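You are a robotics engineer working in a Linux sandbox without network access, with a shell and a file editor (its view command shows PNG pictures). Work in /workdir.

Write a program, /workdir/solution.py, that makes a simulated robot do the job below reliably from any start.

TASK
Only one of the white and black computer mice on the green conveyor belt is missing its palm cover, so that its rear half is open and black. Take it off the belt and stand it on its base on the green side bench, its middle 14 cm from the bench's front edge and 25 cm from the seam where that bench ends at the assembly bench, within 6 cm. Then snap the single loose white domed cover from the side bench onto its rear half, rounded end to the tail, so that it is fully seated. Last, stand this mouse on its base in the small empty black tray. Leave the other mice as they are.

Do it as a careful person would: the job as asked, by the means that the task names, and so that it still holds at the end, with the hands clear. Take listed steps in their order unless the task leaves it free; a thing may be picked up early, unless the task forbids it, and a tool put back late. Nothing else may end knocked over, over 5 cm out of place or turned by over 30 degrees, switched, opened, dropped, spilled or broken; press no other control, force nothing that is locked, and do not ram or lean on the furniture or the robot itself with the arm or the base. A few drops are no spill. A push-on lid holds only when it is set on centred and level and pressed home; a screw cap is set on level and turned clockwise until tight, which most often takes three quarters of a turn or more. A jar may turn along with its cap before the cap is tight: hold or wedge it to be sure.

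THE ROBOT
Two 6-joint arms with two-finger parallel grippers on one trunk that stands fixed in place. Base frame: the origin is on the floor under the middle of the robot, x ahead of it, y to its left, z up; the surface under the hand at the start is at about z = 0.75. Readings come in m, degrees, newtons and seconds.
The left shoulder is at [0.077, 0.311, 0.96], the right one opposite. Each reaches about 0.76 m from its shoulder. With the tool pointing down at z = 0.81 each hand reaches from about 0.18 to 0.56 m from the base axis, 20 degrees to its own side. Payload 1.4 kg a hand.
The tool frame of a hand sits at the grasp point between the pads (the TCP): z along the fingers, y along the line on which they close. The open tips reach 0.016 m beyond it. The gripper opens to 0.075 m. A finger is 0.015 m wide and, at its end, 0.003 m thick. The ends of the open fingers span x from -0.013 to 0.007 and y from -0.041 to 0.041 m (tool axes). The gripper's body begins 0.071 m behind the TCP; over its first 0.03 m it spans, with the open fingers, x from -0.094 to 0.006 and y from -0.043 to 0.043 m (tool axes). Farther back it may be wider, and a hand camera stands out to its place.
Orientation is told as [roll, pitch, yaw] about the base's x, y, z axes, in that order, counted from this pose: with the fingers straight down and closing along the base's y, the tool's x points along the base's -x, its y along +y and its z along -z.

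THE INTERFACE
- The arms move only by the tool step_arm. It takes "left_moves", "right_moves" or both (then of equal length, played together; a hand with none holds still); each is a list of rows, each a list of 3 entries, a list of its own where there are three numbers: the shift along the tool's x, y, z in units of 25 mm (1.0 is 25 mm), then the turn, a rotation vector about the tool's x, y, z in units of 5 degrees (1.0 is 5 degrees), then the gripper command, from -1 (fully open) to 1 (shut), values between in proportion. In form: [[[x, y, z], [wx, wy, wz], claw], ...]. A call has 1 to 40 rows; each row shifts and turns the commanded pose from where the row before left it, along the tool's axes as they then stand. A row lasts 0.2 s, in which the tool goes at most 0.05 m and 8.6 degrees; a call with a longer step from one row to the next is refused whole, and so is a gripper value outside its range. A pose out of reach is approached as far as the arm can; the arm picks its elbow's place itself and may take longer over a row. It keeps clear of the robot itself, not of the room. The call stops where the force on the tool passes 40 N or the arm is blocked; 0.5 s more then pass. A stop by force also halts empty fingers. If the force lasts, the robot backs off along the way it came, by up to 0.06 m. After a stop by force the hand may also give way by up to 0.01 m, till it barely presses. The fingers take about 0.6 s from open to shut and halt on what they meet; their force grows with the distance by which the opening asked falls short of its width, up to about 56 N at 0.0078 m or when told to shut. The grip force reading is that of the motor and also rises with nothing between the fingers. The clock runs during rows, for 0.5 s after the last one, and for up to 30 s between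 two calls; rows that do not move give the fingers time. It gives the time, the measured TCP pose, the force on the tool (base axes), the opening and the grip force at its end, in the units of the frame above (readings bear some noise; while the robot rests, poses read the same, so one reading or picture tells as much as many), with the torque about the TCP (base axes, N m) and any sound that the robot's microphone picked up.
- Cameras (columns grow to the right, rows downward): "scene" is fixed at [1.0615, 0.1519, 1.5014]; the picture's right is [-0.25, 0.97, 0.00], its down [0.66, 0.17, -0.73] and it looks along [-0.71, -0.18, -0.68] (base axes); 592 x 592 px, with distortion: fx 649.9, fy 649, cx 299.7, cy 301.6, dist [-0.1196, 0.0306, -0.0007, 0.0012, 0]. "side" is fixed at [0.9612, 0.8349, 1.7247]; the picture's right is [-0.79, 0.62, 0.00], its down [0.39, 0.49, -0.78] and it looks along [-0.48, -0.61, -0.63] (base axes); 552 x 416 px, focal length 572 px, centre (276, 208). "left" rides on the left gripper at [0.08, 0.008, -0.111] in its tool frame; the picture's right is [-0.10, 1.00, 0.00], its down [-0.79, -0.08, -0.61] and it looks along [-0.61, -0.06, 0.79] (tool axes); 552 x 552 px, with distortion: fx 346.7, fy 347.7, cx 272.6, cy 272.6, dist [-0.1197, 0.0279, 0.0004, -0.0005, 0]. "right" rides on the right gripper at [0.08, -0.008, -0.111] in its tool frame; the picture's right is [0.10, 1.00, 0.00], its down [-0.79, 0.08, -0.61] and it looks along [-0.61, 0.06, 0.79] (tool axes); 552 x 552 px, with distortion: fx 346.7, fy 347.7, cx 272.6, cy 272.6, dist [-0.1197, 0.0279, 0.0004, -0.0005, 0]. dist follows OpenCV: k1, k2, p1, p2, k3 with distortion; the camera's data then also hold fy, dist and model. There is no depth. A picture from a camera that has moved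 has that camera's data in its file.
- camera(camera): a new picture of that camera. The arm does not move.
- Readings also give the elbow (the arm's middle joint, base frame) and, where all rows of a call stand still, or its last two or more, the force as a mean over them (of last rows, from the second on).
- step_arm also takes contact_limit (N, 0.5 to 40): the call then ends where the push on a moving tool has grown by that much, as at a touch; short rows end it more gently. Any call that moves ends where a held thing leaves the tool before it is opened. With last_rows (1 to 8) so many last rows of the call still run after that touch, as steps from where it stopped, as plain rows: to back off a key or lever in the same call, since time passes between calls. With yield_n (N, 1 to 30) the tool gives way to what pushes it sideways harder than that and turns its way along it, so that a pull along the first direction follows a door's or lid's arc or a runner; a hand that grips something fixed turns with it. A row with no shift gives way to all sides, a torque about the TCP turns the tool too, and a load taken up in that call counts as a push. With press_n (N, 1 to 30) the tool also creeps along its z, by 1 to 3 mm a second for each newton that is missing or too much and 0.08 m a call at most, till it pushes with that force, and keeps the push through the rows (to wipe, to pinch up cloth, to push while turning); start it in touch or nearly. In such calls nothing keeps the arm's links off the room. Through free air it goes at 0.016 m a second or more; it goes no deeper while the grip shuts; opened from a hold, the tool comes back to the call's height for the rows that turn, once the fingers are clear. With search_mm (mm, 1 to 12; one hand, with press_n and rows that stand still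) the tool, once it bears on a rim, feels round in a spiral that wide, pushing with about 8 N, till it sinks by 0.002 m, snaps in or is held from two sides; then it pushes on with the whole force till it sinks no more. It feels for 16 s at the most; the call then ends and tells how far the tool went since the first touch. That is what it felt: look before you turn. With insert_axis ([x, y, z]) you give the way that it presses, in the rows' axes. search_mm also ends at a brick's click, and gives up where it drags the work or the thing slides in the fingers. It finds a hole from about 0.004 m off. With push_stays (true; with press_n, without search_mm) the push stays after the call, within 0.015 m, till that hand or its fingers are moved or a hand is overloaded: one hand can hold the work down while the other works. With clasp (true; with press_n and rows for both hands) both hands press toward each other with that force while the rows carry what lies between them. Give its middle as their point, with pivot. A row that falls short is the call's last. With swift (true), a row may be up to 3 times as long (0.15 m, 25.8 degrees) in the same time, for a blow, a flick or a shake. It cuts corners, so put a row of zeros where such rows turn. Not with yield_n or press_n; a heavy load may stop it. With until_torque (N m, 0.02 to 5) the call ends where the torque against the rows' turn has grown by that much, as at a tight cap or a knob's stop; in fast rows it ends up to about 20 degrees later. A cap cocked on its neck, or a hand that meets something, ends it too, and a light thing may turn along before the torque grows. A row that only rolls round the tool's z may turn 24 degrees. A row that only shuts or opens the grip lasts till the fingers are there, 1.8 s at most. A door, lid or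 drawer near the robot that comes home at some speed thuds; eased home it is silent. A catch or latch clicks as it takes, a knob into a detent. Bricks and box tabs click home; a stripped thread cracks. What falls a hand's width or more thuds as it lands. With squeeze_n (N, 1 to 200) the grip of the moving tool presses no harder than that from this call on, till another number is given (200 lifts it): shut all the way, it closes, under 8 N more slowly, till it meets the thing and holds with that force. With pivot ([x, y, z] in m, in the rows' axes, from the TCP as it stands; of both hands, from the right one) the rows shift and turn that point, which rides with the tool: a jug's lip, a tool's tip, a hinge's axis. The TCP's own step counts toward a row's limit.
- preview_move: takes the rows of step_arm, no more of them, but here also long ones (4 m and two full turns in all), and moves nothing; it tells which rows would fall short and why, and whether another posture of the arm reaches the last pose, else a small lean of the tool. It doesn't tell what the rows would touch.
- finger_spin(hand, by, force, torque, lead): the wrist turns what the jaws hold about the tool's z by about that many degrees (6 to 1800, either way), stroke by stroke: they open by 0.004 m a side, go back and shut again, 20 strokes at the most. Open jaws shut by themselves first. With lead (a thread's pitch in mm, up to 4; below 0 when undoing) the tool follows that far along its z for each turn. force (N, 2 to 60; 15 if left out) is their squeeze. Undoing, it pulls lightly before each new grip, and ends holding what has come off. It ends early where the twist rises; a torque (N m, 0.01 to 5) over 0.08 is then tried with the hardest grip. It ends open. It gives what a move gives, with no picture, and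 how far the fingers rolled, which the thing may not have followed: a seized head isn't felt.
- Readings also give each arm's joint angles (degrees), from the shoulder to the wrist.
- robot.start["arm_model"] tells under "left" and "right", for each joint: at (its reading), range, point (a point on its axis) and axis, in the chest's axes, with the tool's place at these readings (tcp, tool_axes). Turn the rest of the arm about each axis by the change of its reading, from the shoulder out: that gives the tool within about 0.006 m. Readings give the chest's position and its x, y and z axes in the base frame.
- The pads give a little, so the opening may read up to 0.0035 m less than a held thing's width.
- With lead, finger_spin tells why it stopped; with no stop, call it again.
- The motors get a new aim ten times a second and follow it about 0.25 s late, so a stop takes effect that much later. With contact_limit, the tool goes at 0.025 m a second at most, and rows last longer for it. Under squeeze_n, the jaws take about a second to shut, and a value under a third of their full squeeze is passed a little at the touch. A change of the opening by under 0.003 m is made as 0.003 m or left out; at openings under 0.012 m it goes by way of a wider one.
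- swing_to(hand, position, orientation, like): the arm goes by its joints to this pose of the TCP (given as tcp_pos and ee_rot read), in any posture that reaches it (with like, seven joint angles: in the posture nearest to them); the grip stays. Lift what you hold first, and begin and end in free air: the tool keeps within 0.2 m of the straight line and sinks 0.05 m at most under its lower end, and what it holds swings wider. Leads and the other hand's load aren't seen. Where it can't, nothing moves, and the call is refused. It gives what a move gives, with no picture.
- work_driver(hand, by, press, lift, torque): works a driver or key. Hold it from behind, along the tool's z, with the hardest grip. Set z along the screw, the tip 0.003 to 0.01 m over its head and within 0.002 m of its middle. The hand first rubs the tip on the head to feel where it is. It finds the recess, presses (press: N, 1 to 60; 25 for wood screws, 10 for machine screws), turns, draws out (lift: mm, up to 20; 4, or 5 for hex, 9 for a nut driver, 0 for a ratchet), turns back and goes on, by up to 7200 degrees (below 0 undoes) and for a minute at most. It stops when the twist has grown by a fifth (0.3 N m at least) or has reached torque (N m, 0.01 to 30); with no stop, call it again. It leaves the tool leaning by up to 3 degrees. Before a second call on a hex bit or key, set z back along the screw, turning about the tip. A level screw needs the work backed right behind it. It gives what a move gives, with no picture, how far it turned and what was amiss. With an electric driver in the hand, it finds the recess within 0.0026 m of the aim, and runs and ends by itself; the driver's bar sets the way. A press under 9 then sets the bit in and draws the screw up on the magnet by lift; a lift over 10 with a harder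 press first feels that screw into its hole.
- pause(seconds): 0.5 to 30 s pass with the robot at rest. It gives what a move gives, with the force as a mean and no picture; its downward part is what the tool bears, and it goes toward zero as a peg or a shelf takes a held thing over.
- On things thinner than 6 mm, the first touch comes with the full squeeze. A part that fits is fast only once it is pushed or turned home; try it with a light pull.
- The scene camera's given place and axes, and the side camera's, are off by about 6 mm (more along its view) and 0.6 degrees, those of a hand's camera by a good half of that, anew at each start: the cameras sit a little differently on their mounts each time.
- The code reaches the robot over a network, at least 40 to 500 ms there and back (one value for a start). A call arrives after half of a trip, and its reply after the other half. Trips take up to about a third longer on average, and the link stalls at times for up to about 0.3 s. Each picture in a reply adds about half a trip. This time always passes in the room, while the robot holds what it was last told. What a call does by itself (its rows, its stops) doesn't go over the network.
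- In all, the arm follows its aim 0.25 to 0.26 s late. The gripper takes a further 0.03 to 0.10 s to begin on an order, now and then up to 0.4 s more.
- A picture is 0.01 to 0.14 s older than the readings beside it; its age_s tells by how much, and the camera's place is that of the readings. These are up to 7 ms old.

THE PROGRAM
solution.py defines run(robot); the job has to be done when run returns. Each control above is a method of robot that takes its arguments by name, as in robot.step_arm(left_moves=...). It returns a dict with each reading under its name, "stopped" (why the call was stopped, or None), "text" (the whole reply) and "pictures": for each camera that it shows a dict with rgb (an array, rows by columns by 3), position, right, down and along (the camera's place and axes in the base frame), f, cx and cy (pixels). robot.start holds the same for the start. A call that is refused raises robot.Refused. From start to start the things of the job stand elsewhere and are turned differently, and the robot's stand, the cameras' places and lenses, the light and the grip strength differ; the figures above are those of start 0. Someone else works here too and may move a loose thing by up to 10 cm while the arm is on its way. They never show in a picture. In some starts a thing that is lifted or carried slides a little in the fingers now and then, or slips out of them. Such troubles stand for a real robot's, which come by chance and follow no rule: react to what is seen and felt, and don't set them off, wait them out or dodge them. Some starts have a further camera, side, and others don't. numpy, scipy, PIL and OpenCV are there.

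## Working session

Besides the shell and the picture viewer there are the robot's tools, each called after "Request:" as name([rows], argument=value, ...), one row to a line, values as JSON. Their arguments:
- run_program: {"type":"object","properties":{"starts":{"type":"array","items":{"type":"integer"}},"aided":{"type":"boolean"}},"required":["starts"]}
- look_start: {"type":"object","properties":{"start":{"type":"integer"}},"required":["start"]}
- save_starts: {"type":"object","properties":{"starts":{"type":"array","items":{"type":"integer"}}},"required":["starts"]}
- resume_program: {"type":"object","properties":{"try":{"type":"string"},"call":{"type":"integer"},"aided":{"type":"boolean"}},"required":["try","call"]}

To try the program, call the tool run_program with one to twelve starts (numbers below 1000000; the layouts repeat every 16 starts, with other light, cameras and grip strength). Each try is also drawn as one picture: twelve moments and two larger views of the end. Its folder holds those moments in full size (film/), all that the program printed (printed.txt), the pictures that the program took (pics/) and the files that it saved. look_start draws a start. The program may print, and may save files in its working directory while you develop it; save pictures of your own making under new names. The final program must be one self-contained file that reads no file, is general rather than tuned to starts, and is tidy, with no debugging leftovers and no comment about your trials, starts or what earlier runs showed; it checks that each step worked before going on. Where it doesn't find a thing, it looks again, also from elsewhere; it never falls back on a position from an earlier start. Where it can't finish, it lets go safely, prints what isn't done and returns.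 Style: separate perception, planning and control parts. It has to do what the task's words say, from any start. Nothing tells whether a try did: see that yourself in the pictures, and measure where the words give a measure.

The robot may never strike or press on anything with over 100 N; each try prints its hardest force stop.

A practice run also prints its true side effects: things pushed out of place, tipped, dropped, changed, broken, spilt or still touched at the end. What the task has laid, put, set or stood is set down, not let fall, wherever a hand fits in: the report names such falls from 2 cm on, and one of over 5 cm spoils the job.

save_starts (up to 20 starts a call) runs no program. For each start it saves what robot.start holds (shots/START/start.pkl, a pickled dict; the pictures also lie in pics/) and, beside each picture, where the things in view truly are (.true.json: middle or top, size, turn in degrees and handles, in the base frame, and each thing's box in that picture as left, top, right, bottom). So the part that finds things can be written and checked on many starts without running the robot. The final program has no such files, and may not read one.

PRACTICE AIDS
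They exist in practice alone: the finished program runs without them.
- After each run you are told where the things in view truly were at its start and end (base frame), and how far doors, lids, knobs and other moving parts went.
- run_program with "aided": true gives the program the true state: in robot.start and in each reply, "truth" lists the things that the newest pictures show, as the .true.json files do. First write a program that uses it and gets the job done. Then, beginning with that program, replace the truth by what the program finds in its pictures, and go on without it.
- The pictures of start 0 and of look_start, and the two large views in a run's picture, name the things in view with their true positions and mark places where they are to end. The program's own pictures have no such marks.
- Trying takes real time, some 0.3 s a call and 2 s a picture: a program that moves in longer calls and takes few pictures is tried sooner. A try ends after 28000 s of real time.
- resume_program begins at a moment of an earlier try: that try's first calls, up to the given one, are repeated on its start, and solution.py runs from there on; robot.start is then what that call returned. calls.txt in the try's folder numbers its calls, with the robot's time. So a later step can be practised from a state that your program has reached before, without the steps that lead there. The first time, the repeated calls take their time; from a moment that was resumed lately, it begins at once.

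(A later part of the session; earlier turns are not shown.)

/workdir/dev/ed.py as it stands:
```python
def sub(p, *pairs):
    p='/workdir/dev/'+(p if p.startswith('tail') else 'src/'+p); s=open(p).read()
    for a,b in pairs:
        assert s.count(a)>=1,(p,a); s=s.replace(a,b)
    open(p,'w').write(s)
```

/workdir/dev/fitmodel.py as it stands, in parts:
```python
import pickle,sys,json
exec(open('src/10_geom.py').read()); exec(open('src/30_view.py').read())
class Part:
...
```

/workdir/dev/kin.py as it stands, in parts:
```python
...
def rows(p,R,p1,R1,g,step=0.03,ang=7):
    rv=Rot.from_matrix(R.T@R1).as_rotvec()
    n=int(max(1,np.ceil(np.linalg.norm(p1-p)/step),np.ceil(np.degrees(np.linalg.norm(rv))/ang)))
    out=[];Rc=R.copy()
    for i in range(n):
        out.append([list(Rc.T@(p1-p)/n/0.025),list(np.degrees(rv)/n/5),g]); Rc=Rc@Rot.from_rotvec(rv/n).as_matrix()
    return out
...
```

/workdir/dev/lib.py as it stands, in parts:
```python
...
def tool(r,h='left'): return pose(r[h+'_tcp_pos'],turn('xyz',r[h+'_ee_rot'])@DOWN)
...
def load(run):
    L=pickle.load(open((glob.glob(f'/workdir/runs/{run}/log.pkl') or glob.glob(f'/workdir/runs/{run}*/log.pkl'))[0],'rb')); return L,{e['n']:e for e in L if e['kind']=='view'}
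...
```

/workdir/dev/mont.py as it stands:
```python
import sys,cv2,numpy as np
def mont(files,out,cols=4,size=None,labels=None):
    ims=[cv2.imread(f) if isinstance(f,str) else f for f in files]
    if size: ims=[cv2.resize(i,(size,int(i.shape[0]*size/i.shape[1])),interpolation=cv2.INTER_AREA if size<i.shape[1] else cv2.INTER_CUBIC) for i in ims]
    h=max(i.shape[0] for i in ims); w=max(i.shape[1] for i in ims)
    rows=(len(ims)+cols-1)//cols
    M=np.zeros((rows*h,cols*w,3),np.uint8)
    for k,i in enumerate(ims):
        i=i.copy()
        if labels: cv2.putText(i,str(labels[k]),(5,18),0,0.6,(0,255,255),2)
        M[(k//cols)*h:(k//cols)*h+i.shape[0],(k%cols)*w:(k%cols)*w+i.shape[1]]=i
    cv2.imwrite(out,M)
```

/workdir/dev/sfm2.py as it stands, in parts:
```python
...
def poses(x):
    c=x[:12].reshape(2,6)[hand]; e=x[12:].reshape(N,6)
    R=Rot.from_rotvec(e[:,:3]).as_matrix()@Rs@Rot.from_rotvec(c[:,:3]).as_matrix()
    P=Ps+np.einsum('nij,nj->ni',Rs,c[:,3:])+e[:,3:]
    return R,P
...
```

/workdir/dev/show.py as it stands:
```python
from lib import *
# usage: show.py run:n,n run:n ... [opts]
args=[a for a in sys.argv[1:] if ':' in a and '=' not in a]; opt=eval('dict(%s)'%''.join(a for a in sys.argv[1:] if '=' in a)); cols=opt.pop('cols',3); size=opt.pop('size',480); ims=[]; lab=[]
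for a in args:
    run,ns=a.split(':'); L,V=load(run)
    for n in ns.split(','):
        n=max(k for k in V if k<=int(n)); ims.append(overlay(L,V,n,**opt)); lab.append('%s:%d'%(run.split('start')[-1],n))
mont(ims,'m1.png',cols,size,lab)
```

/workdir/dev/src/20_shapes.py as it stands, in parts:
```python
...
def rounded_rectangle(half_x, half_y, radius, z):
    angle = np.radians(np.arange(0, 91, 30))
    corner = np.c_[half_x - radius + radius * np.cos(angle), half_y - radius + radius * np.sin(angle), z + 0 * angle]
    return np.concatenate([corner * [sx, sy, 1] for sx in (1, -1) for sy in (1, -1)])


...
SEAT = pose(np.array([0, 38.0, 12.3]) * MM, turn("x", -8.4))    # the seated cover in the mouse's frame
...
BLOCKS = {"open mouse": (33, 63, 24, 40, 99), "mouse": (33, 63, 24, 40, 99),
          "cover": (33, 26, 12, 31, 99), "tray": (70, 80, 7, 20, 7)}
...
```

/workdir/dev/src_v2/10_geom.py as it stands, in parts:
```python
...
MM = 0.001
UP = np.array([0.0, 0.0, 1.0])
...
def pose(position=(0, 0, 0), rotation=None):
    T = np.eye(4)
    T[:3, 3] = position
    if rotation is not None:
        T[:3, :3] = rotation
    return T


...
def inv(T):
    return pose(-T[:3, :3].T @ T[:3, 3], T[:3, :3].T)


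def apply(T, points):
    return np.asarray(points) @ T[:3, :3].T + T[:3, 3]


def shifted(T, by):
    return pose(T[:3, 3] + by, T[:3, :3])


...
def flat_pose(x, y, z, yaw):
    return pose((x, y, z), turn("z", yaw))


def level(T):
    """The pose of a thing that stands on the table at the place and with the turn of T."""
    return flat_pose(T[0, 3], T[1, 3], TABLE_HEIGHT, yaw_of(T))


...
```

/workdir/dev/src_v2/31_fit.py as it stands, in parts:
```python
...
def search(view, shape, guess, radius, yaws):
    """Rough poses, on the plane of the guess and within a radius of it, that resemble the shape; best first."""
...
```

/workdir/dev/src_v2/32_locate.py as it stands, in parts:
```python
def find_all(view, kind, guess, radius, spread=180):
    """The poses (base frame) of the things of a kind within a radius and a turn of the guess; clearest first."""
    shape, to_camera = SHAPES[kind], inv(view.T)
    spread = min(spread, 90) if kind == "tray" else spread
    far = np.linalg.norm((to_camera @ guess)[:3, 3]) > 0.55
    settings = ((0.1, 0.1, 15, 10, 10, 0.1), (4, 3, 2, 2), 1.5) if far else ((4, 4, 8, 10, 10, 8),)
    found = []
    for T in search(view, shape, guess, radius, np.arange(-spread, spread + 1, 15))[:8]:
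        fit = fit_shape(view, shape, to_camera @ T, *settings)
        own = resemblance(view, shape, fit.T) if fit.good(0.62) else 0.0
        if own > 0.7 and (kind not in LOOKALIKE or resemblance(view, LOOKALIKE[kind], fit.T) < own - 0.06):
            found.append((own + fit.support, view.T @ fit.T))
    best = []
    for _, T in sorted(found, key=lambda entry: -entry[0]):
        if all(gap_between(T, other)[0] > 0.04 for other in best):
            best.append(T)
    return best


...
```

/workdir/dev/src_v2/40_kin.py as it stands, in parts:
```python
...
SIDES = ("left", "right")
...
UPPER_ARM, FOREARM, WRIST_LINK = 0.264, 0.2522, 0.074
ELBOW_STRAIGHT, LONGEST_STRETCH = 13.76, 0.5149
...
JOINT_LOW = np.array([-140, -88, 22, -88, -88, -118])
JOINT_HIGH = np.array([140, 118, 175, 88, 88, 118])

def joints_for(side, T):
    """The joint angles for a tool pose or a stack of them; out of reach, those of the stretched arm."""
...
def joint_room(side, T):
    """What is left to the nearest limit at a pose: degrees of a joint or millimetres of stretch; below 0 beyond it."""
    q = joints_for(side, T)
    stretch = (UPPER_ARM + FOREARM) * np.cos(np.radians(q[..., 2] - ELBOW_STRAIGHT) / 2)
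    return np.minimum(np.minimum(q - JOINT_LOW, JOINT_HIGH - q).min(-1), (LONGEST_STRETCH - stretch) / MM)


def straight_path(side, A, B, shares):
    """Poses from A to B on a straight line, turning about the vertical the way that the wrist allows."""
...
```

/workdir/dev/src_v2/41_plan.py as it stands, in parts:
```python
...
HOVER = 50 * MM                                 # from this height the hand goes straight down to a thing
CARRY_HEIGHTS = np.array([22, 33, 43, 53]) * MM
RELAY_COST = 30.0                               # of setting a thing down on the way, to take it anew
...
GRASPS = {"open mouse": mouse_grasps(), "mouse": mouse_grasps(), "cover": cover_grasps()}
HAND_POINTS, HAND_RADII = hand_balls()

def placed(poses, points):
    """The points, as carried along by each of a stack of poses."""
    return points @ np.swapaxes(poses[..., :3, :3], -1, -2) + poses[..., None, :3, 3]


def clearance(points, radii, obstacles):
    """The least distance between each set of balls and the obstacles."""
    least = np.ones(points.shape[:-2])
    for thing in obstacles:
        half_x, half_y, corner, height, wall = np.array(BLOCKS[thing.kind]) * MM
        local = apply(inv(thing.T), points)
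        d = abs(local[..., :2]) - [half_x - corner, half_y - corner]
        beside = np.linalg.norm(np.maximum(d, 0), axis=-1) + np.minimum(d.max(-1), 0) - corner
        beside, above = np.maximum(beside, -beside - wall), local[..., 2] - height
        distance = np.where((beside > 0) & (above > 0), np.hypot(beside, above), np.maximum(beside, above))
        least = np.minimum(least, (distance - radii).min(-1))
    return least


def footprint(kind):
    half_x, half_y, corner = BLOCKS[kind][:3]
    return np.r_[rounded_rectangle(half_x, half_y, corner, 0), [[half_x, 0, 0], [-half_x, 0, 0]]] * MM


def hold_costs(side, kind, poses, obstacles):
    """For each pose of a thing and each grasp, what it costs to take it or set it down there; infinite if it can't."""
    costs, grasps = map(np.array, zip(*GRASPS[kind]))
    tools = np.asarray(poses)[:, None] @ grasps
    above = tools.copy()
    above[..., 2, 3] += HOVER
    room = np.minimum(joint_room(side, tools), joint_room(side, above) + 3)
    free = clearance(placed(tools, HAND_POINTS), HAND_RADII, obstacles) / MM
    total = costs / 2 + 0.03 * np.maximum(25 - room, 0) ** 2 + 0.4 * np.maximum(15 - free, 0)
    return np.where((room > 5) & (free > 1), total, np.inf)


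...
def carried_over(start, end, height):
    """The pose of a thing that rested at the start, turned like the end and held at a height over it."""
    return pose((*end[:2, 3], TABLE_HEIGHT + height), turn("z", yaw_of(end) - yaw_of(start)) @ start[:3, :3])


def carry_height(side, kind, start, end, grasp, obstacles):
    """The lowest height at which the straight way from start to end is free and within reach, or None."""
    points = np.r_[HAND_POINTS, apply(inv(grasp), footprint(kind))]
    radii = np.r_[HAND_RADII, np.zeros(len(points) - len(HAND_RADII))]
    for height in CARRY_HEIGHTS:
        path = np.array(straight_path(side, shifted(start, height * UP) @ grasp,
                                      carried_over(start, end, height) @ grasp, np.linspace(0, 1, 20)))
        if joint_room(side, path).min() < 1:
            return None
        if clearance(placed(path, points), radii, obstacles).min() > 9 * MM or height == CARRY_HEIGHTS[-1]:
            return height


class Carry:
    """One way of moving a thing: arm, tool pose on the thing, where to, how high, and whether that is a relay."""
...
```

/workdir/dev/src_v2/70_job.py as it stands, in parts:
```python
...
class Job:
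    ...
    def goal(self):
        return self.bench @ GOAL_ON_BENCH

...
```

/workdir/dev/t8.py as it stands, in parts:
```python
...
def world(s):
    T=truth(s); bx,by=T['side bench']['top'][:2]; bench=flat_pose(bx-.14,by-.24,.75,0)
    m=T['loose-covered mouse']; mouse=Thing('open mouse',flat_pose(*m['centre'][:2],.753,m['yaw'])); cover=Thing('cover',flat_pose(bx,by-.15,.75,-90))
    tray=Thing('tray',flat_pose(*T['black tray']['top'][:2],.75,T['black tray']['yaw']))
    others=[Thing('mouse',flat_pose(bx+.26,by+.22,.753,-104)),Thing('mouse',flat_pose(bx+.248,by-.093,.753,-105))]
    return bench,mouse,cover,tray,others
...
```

```bash
cd /workdir/dev && export OMP_NUM_THREADS=1 OPENBLAS_NUM_THREADS=1; for s in 2 5 6 8 10 14; do echo == $s; awk '/stand_in_tray/{p=1} p' ../runs/017_start$s/out.txt | grep -E "\. [0-9]+ tray|\? [0-9]+ tray|TROUBLE" | cut -c1-130; done; python show.py 017_start6:149,196 017_start2:106,109 017_start14:133 017_start10:113 size=560,cols=3
```

```text
== 2
      . 104 tray ['0.28/120', '0.93/121'] [11.5 14.2 -4.4  2.6  3.7  0.2]
      . 106 tray ['0.79/217', '0.50/222'] [ 0.   1.  -0.9 -1.  -0.1  0. ]
      . 121 tray ['0.89/237', '0.98/237'] [-6.6 -6.4 -2.7  0.8  1.3  0.6]
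== 5
      . 121 tray ['0.95/186', '0.95/188'] [ 5.1 -5.4 -0.2  0.4 -3.6  3.4]
      . 123 tray ['0.54/208', '0.96/211'] [-4.7 -4.2  1.7 -0.   0.9 -0.2]
      . 125 tray ['0.98/205', '0.98/205'] [-0.7  0.4  0.2  0.  -0.1  0. ]
      . 142 tray ['0.04/217', '0.93/228'] [11.   6.7 -2.   3.  -0.6 -0.1]
== 6
      . 149 tray ['0.10/153', '0.50/149'] None
    ? 149 tray 0.14 [] 1.7s
   TROUBLE 149 the tray is not where it was ['stand_in_tray', 'sight']
    ? 174 tray 0.3 ['(406 -225 749 h-1 l0)'] 0.9s
    ? 177 tray 0.045 [] 0.1s
      . 191 tray ['0.21/62', '0.89/53'] [-11.9   2.4  -3.6  -1.6   1.2   4.1]
      . 193 tray ['0.97/185', '0.99/189'] [ 4.6  1.3 -1.7 -1.   0.9  0.6]
      . 195 tray ['0.96/191', '0.98/192'] [ 1.1 -0.2 -0.  -0.1  0.5 -0.2]
      . 210 tray ['0.97/214', '0.96/215'] [-1.1 -1.  -2.6 -0.9 -0.4  0.5]
== 8
      . 110 tray ['0.94/170', '0.92/168'] [ 1.7 -7.3 -1.5 -1.7 -2.  -1.3]
      . 112 tray ['0.98/220', '0.98/221'] [-0.2 -3.1 -0.6 -0.1  1.6 -0.2]
      . 130 tray ['0.97/214', '0.97/214'] [ 2.4  1.2  1.2  0.8 -1.4 -0.2]
== 10
      . 112 tray ['0.00/182', '0.08/212'] None
    ? 112 tray 0.14 [] 0.9s
   TROUBLE 112 the tray is not where it was ['stand_in_tray', 'sight']
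    ? 138 tray 0.3 ['(401 -290 749 h85 l0)'] 1.4s
      . 159 tray ['0.54/65', '1.00/73'] [-0.  -4.1 -2.6  0.3  2.2  3.5]
      . 161 tray ['0.97/187', '0.98/188'] [ 1.2  0.9 -2.5 -1.   0.2  0.2]
      . 176 tray ['0.99/212', '0.99/212'] [-0.7 -2.7  2.2 -0.9 -0.2 -0.1]
== 14
      . 134 tray ['0.75/187', '0.80/187'] [ 5.9  1.3 -1.6  0.1  0.6 -3.9]
      . 136 tray ['0.99/196', '0.76/201'] [-3.6 -0.4 -3.2  1.9  0.2  0.2]
      . 138 tray ['0.99/197', '0.75/205'] [-0.3 -0.1  1.3  0.1  0.   0. ]
      . 155 tray ['0.97/232', '0.93/234'] [ 2.8  1.9 -1.6 -1.5 -0.8 -0. ]
```

View /workdir/dev/m1.png

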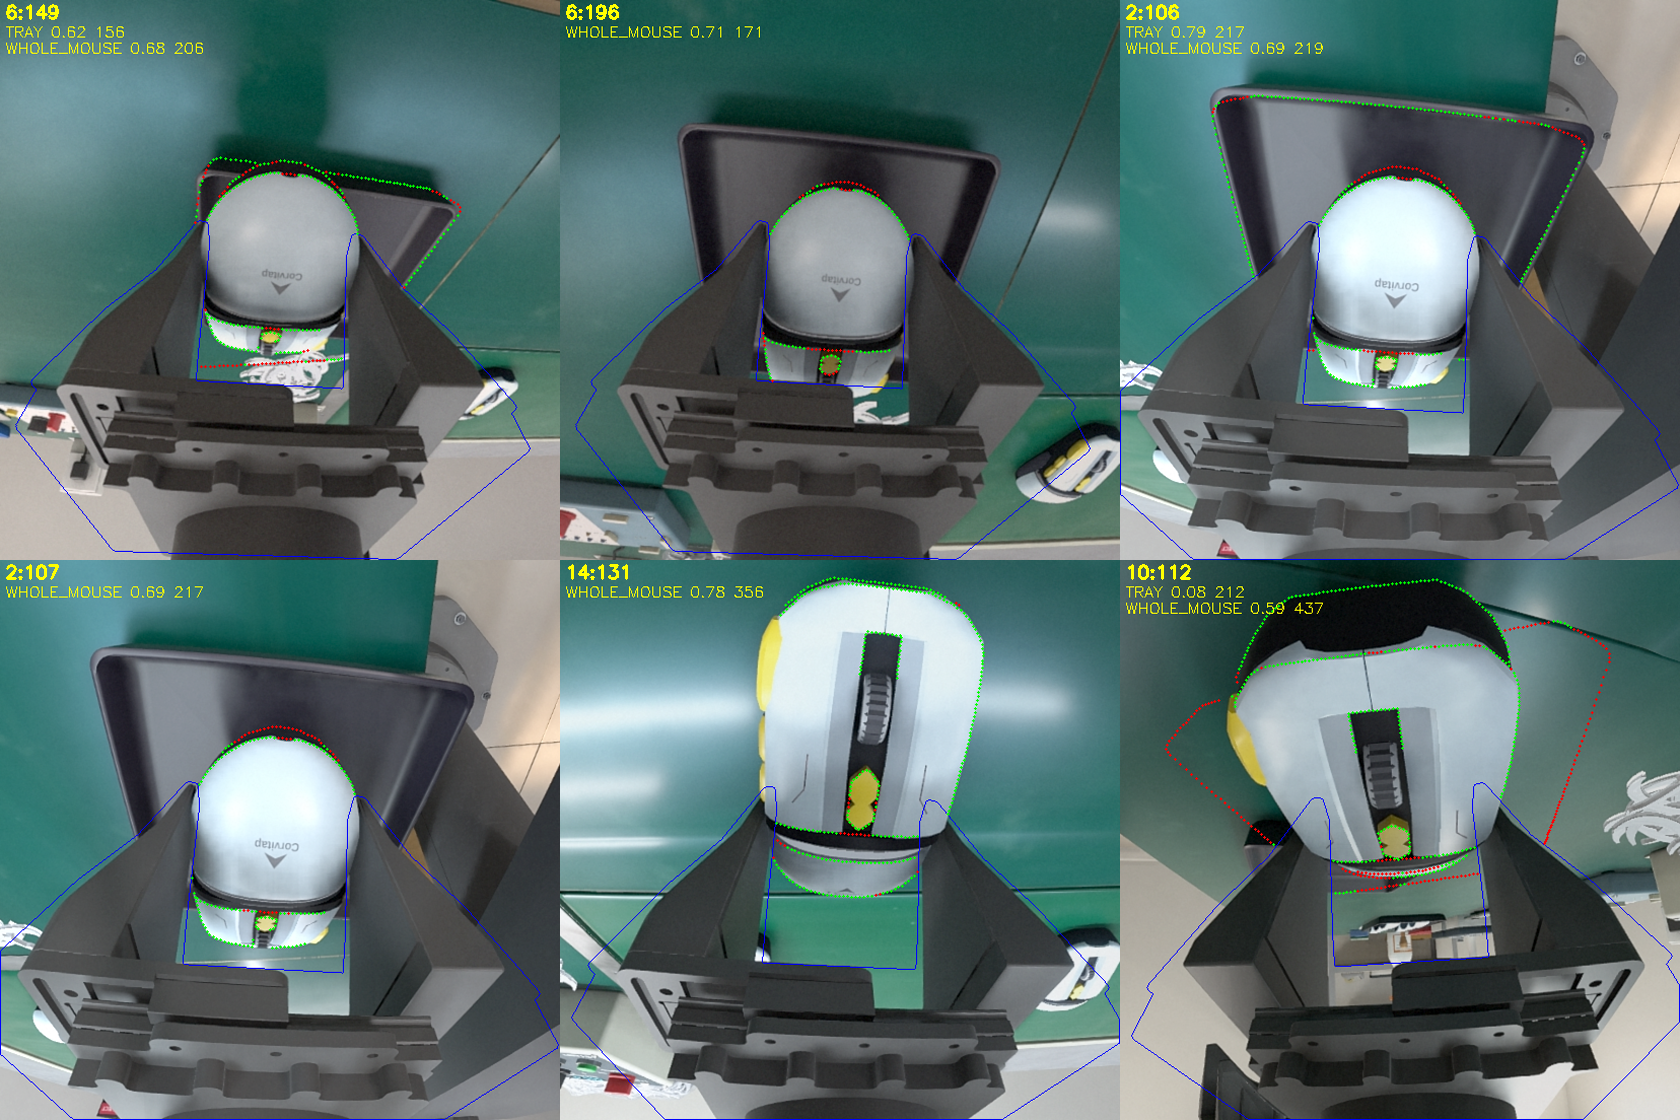

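```bash
cd /workdir/dev && cat > t13.py <<'E'
from lib import *
for run in ['016_start1']+['017_start%d'%s for s in (0,2,5,6,8,10,14,15)]:
    L,V=load(run); C=[e for e in L if e['kind']=='call' and e['name']=='step_arm']; seq=[]; prev=None
    for e in C:
        side='left' if 'left_moves' in e['kw'] else 'right'; rows=e['kw'][side+'_moves']; r=e['reply']
        if len(rows)==2 and rows[0][2]>0:
            if not seq: z0=prev[side+'_tcp_pos'][2]; f0=prev[side+'_wrist_force'][2]
            seq.append('%.0f/%.1f'%(4*(len(seq)+1)-(z0-r[side+'_tcp_pos'][2])*1000,r[side+'_wrist_force'][2]))
        else:
            if len(seq)>2: print(run[9:],side[0],'(%.1f)'%f0,' '.join(seq))
            seq=[]
        prev=r
E
python t13.py
```

```text
1 l (-2.1) 1/0.6 -0/0.7 0/3.0 -0/-0.6 -0/2.0 2/2.2 6/4.9
1 r (-1.5) -0/1.7 -1/0.5 -0/0.1 -1/0.4 -1/1.1 0/1.1 3/6.3 6/12.1
0 l (-2.5) 1/1.1 -0/0.2 -0/-0.4 1/2.2 3/2.4 4/6.2 8/9.6
2 l (-1.7) -0/0.1 0/1.2 -1/1.1 -0/1.0 -1/1.7 2/3.9 6/6.7
2 r (0.1) -0/1.9 0/1.2 -0/0.2 1/1.9 1/0.9 -0/2.0 4/7.8 7/13.8
5 l (-2.3) -1/1.8 -2/0.7 -0/1.5 1/6.4 4/12.5 7/18.5
5 r (0.1) 1/0.3 1/-0.8 0/1.5 -1/0.8 -0/0.7 1/1.4 2/0.6 5/4.2 8/7.8
6 l (1.8) 1/0.2 -0/1.6 -1/0.2 1/0.6 2/2.2 4/4.6 8/5.1
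6 l (-1.8) -0/0.8 -1/-1.1 0/1.2 -1/0.3 1/1.2 4/4.6 7/7.2
6 r (-1.0) -1/1.0 -2/0.0 -1/0.1 -1/1.5 -1/-0.2 -0/1.0 -1/2.5 -0/0.8 -1/1.0 -1/1.8 -1/0.7 -1/0.0 -0/1.0 2/3.1 6/6.2
6 r (0.2) -0/1.1 -1/1.1 1/0.6 -1/1.6 -1/0.7 1/1.9 4/3.7 8/6.2
8 l (-1.8) -2/0.8 -0/2.2 -1/1.6 -1/1.1 -1/1.5 -1/1.1 -0/2.4 3/7.1 6/13.3
8 r (-0.5) 0/1.2 0/0.9 1/0.8 1/1.0 -0/0.7 -0/1.1 0/0.6 3/3.2 7/5.0
10 l (-2.3) -0/0.7 -0/0.1 0/1.5 0/1.4 -0/1.7 -1/0.9 1/4.0 4/7.5 8/14.1
10 l (-1.0) 2/0.4 3/1.4 3/1.3 2/1.3 3/0.9 3/2.0 3/0.6 2/1.8 3/1.3 3/0.6 2/0.5 3/1.4 3/1.5 2/3.3 4/2.6 8/4.6
10 r (0.3) -1/0.1 -0/0.1 -0/1.1 -1/-0.6 -1/0.6 -1/1.3 2/2.1 5/4.2
14 l (-2.5) 1/1.1 -0/0.7 1/0.5 0/0.7 0/2.0 3/3.2 7/5.5
14 r (-1.0) 1/0.9 -1/0.7 -1/0.7 -0/0.1 0/0.9 0/1.1 4/4.1 8/5.8
15 l (-2.9) 1/0.2 -0/0.8 1/2.0 3/3.2 3/3.1 7/8.4
```

```bash
cd /workdir/dev && python - <<'E'
from ed import sub
sub('40_kin.py',
('JOINT_HIGH = np.array([140, 118, 175, 88, 88, 118])','''JOINT_HIGH = np.array([140, 118, 160, 88, 88, 118])
STAND_FRONT, STAND_TOP = 0.16, 0.835        # the robot keeps its hands out of this block
HAND_CORNERS = np.array([[0, 45, 12, 10], [0, -45, 12, 10], [0, 58, -40, 12], [0, -58, -40, 12],
                         [-75, 50, -68, 14], [-75, -50, -68, 14], [80, 0, -111, 34]]) * MM     # centre and radius'''),
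('''    """What is left to the nearest limit at a pose: degrees of a joint or millimetres of stretch; below 0 beyond it."""
    q = joints_for(side, T)
    stretch = (UPPER_ARM + FOREARM) * np.cos(np.radians(q[..., 2] - ELBOW_STRAIGHT) / 2)
    return np.minimum(np.minimum(q - JOINT_LOW, JOINT_HIGH - q).min(-1), (LONGEST_STRETCH - stretch) / MM)
''','''    """What is left at a pose to the nearest limit, below 0 beyond it: degrees of a joint, or millimetres
    of the arm's stretch or of the hand's way to the robot's stand."""
    q = joints_for(side, T)
    stretch = (UPPER_ARM + FOREARM) * np.cos(np.radians(q[..., 2] - ELBOW_STRAIGHT) / 2)
    corners = placed(T, HAND_CORNERS[:, :3])
    off_stand = np.maximum(corners[..., 0] - STAND_FRONT, corners[..., 2] - STAND_TOP) - HAND_CORNERS[:, 3]
    return np.min([np.minimum(q - JOINT_LOW, JOINT_HIGH - q).min(-1),
                   (LONGEST_STRETCH - stretch) / MM, off_stand.min(-1) / MM], 0)
'''))
sub('10_geom.py',('def shifted(','''def placed(poses, points):
    """The points, as carried along by each of a stack of poses."""
    return points @ np.swapaxes(poses[..., :3, :3], -1, -2) + poses[..., None, :3, 3]


def shifted('''))
sub('41_plan.py',('''def placed(poses, points):
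    """The points, as carried along by each of a stack of poses."""
    return points @ np.swapaxes(poses[..., :3, :3], -1, -2) + poses[..., None, :3, 3]


''',''),
('np.array([22, 33, 43, 53]) * MM','np.array([22, 36, 44, 50]) * MM'),
('local = apply(inv(thing.T), points)','local = apply(inv(level(thing.T)), points)'),
('''    half_x, half_y, corner = BLOCKS[kind][:3]
    return np.r_[rounded_rectangle(half_x, half_y, corner, 0), [[half_x, 0, 0], [-half_x, 0, 0]]] * MM
''','''    half_x, half_y, corner = BLOCKS[kind][:3]
    flanks = [[x, y, 0] for x in (-half_x, half_x) for y in np.linspace(corner - half_y, half_y - corner, 5)]
    return np.r_[rounded_rectangle(half_x, half_y, corner, 0), flanks] * MM
'''),
('''    tools = np.asarray(poses)[:, None] @ grasps
''','''    tools = np.asarray(poses)[:, None] @ grasps
'''),
('''    for height in CARRY_HEIGHTS:
        path = np.array(straight_path(side, shifted(start, height * UP) @ grasp,
                                      carried_over(start, end, height) @ grasp, np.linspace(0, 1, 20)))
        if joint_room(side, path).min() < 1:
            return None
        if clearance(placed(path, points), radii, obstacles).min() > 9 * MM or height == CARRY_HEIGHTS[-1]:
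            return height
''','''    for height in CARRY_HEIGHTS:
        path = np.array(straight_path(side, carried_over(start, start, height) @ grasp,
                                      carried_over(start, end, height) @ grasp, np.linspace(0, 1, 30)))
        if joint_room(side, path).min() < 1:
            return None
        free = clearance(placed(path, points), radii, obstacles)
        if free.min() > min(13 * MM, free[0] - MM) or (height == CARRY_HEIGHTS[-1] and free.min() > 0):
            return height
    return None
'''))
sub('32_locate.py',
('''    """The poses (base frame) of the things of a kind within a radius and a turn of the guess; clearest first."""
''','''    """The poses (base frame) of the things of a kind within a radius and a turn of the guess; clearest first.

    In a wide search a mouse must clearly be of this kind; at its known place it must not clearly be of the other.
    """
'''),
('''    found = []
    for T in search(''','''    margin, found = 0.06 if radius > 0.05 else -0.06, []
    for T in search('''),('< own - 0.06)','< own - margin)'))
E
python t8.py
```

```text
[(0.0, 'y20 h89 t0'), (0.4, 'y20 h89 t8'), (1.5, 'y21 h89 t16'), (15.5, 'y-45 h89 t16'), (3.5, 'y25 h89 t24'), (17.5, 'y-40 h89 t24'), (5.4, 'y28 h89 t30'), (19.4, 'y-38 h89 t30'), (7.8, 'y32 h89 t36'), (21.8, 'y-36 h89 t36'), (10.6, 'y36 h89 t42'), (24.6, 'y-34 h89 t42'), (27.3, 'y-34 h89 t47'), (1.0, 'y35 h-89 t0'), (15.0, 'y-37 h-89 t0'), (1.4, 'y28 h-89 t8'), (15.4, 'y-40 h-89 t8'), (2.5, 'y23 h-89 t16'), (16.5, 'y-43 h-89 t16'), (4.5, 'y20 h-89 t24'), (6.4, 'y19 h-89 t30'), (8.8, 'y20 h-89 t36'), (11.6, 'y20 h-89 t42'), (14.3, 'y20 h-89 t47')]
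0 l y23 h-89 t16 h154->150 z22 | r y24 h89 t0 h0->150 z50 | r y20 h89 t0 h150->110 z36 1.9
1 l y20 h89 t8 h-63->-37 z22 | NONE | r y20 h89 t0 h-37->-72 z36 1.5
2 l y20 h-89 t24 h-150->-135 z22 | l y24 h89 t0 h0->-135 z50 | r y28 h-89 t8 h-135->-95 z36 1.3
3 l y32 h89 t36 h-60->-45 z22 | l y24 h89 t0 h0->-45 z50 | r y20 h89 t0 h-45->41 z36 1.5
4 l y25 h89 t24 h16->-45 z22 | l y24 h89 t0 h0->-45 z50 | r y20 h89 t0 h-45->45 z36 1.5
5 l y-38 h89 t30 h-65->-82 z22 | l y24 h89 t0 h0->-82 z50 | r y35 h-89 t0 h-82->-93 z36 1.3
6 l y20 h-89 t36 h167->-127 z22 | l y24 h89 t0 h0->-127 z50 | r y23 h-89 t16 h-127->-174 z36 1.4
7 l y20 h-89 t24 h-171->142 z22 | r y24 h89 t0 h0->142 z50 | r y35 h-89 t0 h142->144 z36 1.5
8 l y-36 h89 t36 h-26->-90 z22 | l y24 h89 t0 h0->-90 z50 | r y35 h-89 t0 h-90->-93 z36 1.4
9 l y28 h89 t30 h8->7 z22 | l y24 h89 t0 h0->7 z50 | r y25 h89 t24 h7->64 z36 1.3
10 l y-36 h89 t36 h-3->22 z22 | l y24 h89 t0 h0->22 z50 | l y32 h89 t36 h22->-69 z36 1.4
11 l y25 h89 t24 h-9->-45 z22 | l y24 h89 t0 h0->-45 z50 | r y20 h89 t0 h-45->-46 z36 1.1
12 l y28 h89 t30 h0->59 z22 | NONE | l y28 h-89 t8 h59->73 z36 1.2
13 l y-38 h89 t30 h-35->-82 z22 | l y24 h89 t0 h0->-82 z50 | r y35 h-89 t0 h-82->-172 z36 1.3
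14 l y-34 h89 t42 h-29->-90 z22 | l y24 h89 t0 h0->-90 z50 | r y35 h-89 t0 h-90->-162 z36 1.3
15 l y36 h89 t42 h-40->-90 z22 | l y24 h89 t0 h0->-90 z50 | r y28 h-89 t8 h-90->-142 z36 1.5
```

```bash
cd /workdir/dev && cat > t14.py <<'E'
from t8 import *
bench,mouse,cover,tray,others=world(1); goal=bench@pose((.14,.25,0)); mouse.T=goal@flat_pose(0,0,0,-90-37)
obs=others+[mouse,tray]
for side in SIDES:
    print(hold_costs(side,'cover',[cover.T],obs),hold_costs(side,'cover',[mouse.T@SEAT],obs))
    g=GRASPS['cover'][0][1]
    points = np.r_[HAND_POINTS, apply(inv(g), footprint('cover'))]
    radii = np.r_[HAND_RADII, np.zeros(len(points) - len(HAND_RADII))]
    for height in CARRY_HEIGHTS:
        path = np.array(straight_path(side, carried_over(cover.T, cover.T, height) @ g, carried_over(cover.T, mouse.T@SEAT, height) @ g, np.linspace(0, 1, 30)))
        print(height,joint_room(side,path).min(),clearance(placed(path, points), radii, obs).min()/MM)
print(mouse.T,tray.T,cover.T)
E
python t14.py
```

```text
[[inf inf inf inf inf inf inf inf]] [[ 5.    7.    9.62 18.56   inf   inf   inf   inf]]
0.022 20.544633899321845 -17.999999999999982
0.036000000000000004 34.54463389932186 -3.999999999999969
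0.044 38.789182070344765 4.000000000000038
0.05 39.33271712725028 10.000000000000043
[[inf inf inf inf inf inf inf inf]] [[ 5.27  8.01 12.19 20.02 16.15 17.34 19.12 21.13]]
0.022 20.544633899321845 -17.999999999999982
0.036000000000000004 22.027284077628792 -3.999999999999969
0.044 20.597034226759618 4.000000000000038
0.05 19.493851288705315 10.000000000000043
[[-0.6   0.8   0.    0.29]
 [-0.8  -0.6   0.    0.14]
 [ 0.    0.    1.    0.75]
 [ 0.    0.    0.    1.  ]] [[ 1.   -0.05  0.    0.23]
 [ 0.05  1.    0.   -0.31]
 [ 0.    0.    1.    0.75]
 [ 0.    0.    0.    1.  ]] [[ 0.    1.    0.    0.29]
 [-1.    0.   -0.   -0.02]
 [-0.    0.    1.    0.75]
 [ 0.    0.    0.    1.  ]]
```

```bash
cd /workdir/dev && cat > t14.py <<'E'
from lib import *
for run in ['016_start1']+['017_start%d'%s for s in (0,2,5,6,8,10,14,15)]:
    L,V=load(run); o=[]
    for e in L:
        if e['kind']=='call' and e['name']=='step_arm':
            side='left' if 'left_moves' in e['kw'] else 'right'; T=tool(e['reply'],side); c=apply(T,[.08,0,-.111]); o.append((float(max(c[0]-.16,c[2]-.835)-.034)*1000,c*1000,e['n'],'reach' in e['reply']['text']))
    o.sort(key=lambda x:x[0]); print(run,[(round(a),b.round(),n,r) for a,b,n,r in o[:3]])
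E
python t14.py
```

```text
016_start1 [(-2, array([188., -16., 867.]), 44, False), (-2, array([188., -15., 867.]), 45, False), (-2, array([188., -16., 867.]), 46, False)]
017_start0 [(36, array([230., -70., 866.]), 52, False), (37, array([231., -70., 866.]), 50, False), (37, array([231., -69., 880.]), 48, False)]
017_start2 [(30, array([224.,  40., 838.]), 30, False), (30, array([224.,  40., 839.]), 33, False), (30, array([224.,  41., 838.]), 31, False)]
017_start5 [(18, array([212., 216., 831.]), 36, False), (18, array([212., 216., 827.]), 37, False), (19, array([213., 216., 823.]), 38, False)]
017_start6 [(21, array([215., -93., 859.]), 165, False), (21, array([215., -94., 859.]), 167, False), (21, array([215., -92., 872.]), 161, False)]
017_start8 [(-5, array([189., 166., 828.]), 28, False), (-5, array([189., 166., 825.]), 29, False), (-5, array([189., 166., 835.]), 26, False)]
017_start10 [(26, array([220., 184., 833.]), 31, False), (26, array([220., 183., 821.]), 34, False), (26, array([220., 184., 836.]), 30, False)]
017_start14 [(-9, array([185., 126., 853.]), 25, True), (-9, array([185., 126., 853.]), 26, False), (-9, array([185., 125., 853.]), 27, False)]
017_start15 [(29, array([223., -27., 868.]), 78, False), (29, array([223., -27., 868.]), 79, False), (30, array([224., -30., 884.]), 75, False)]
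```

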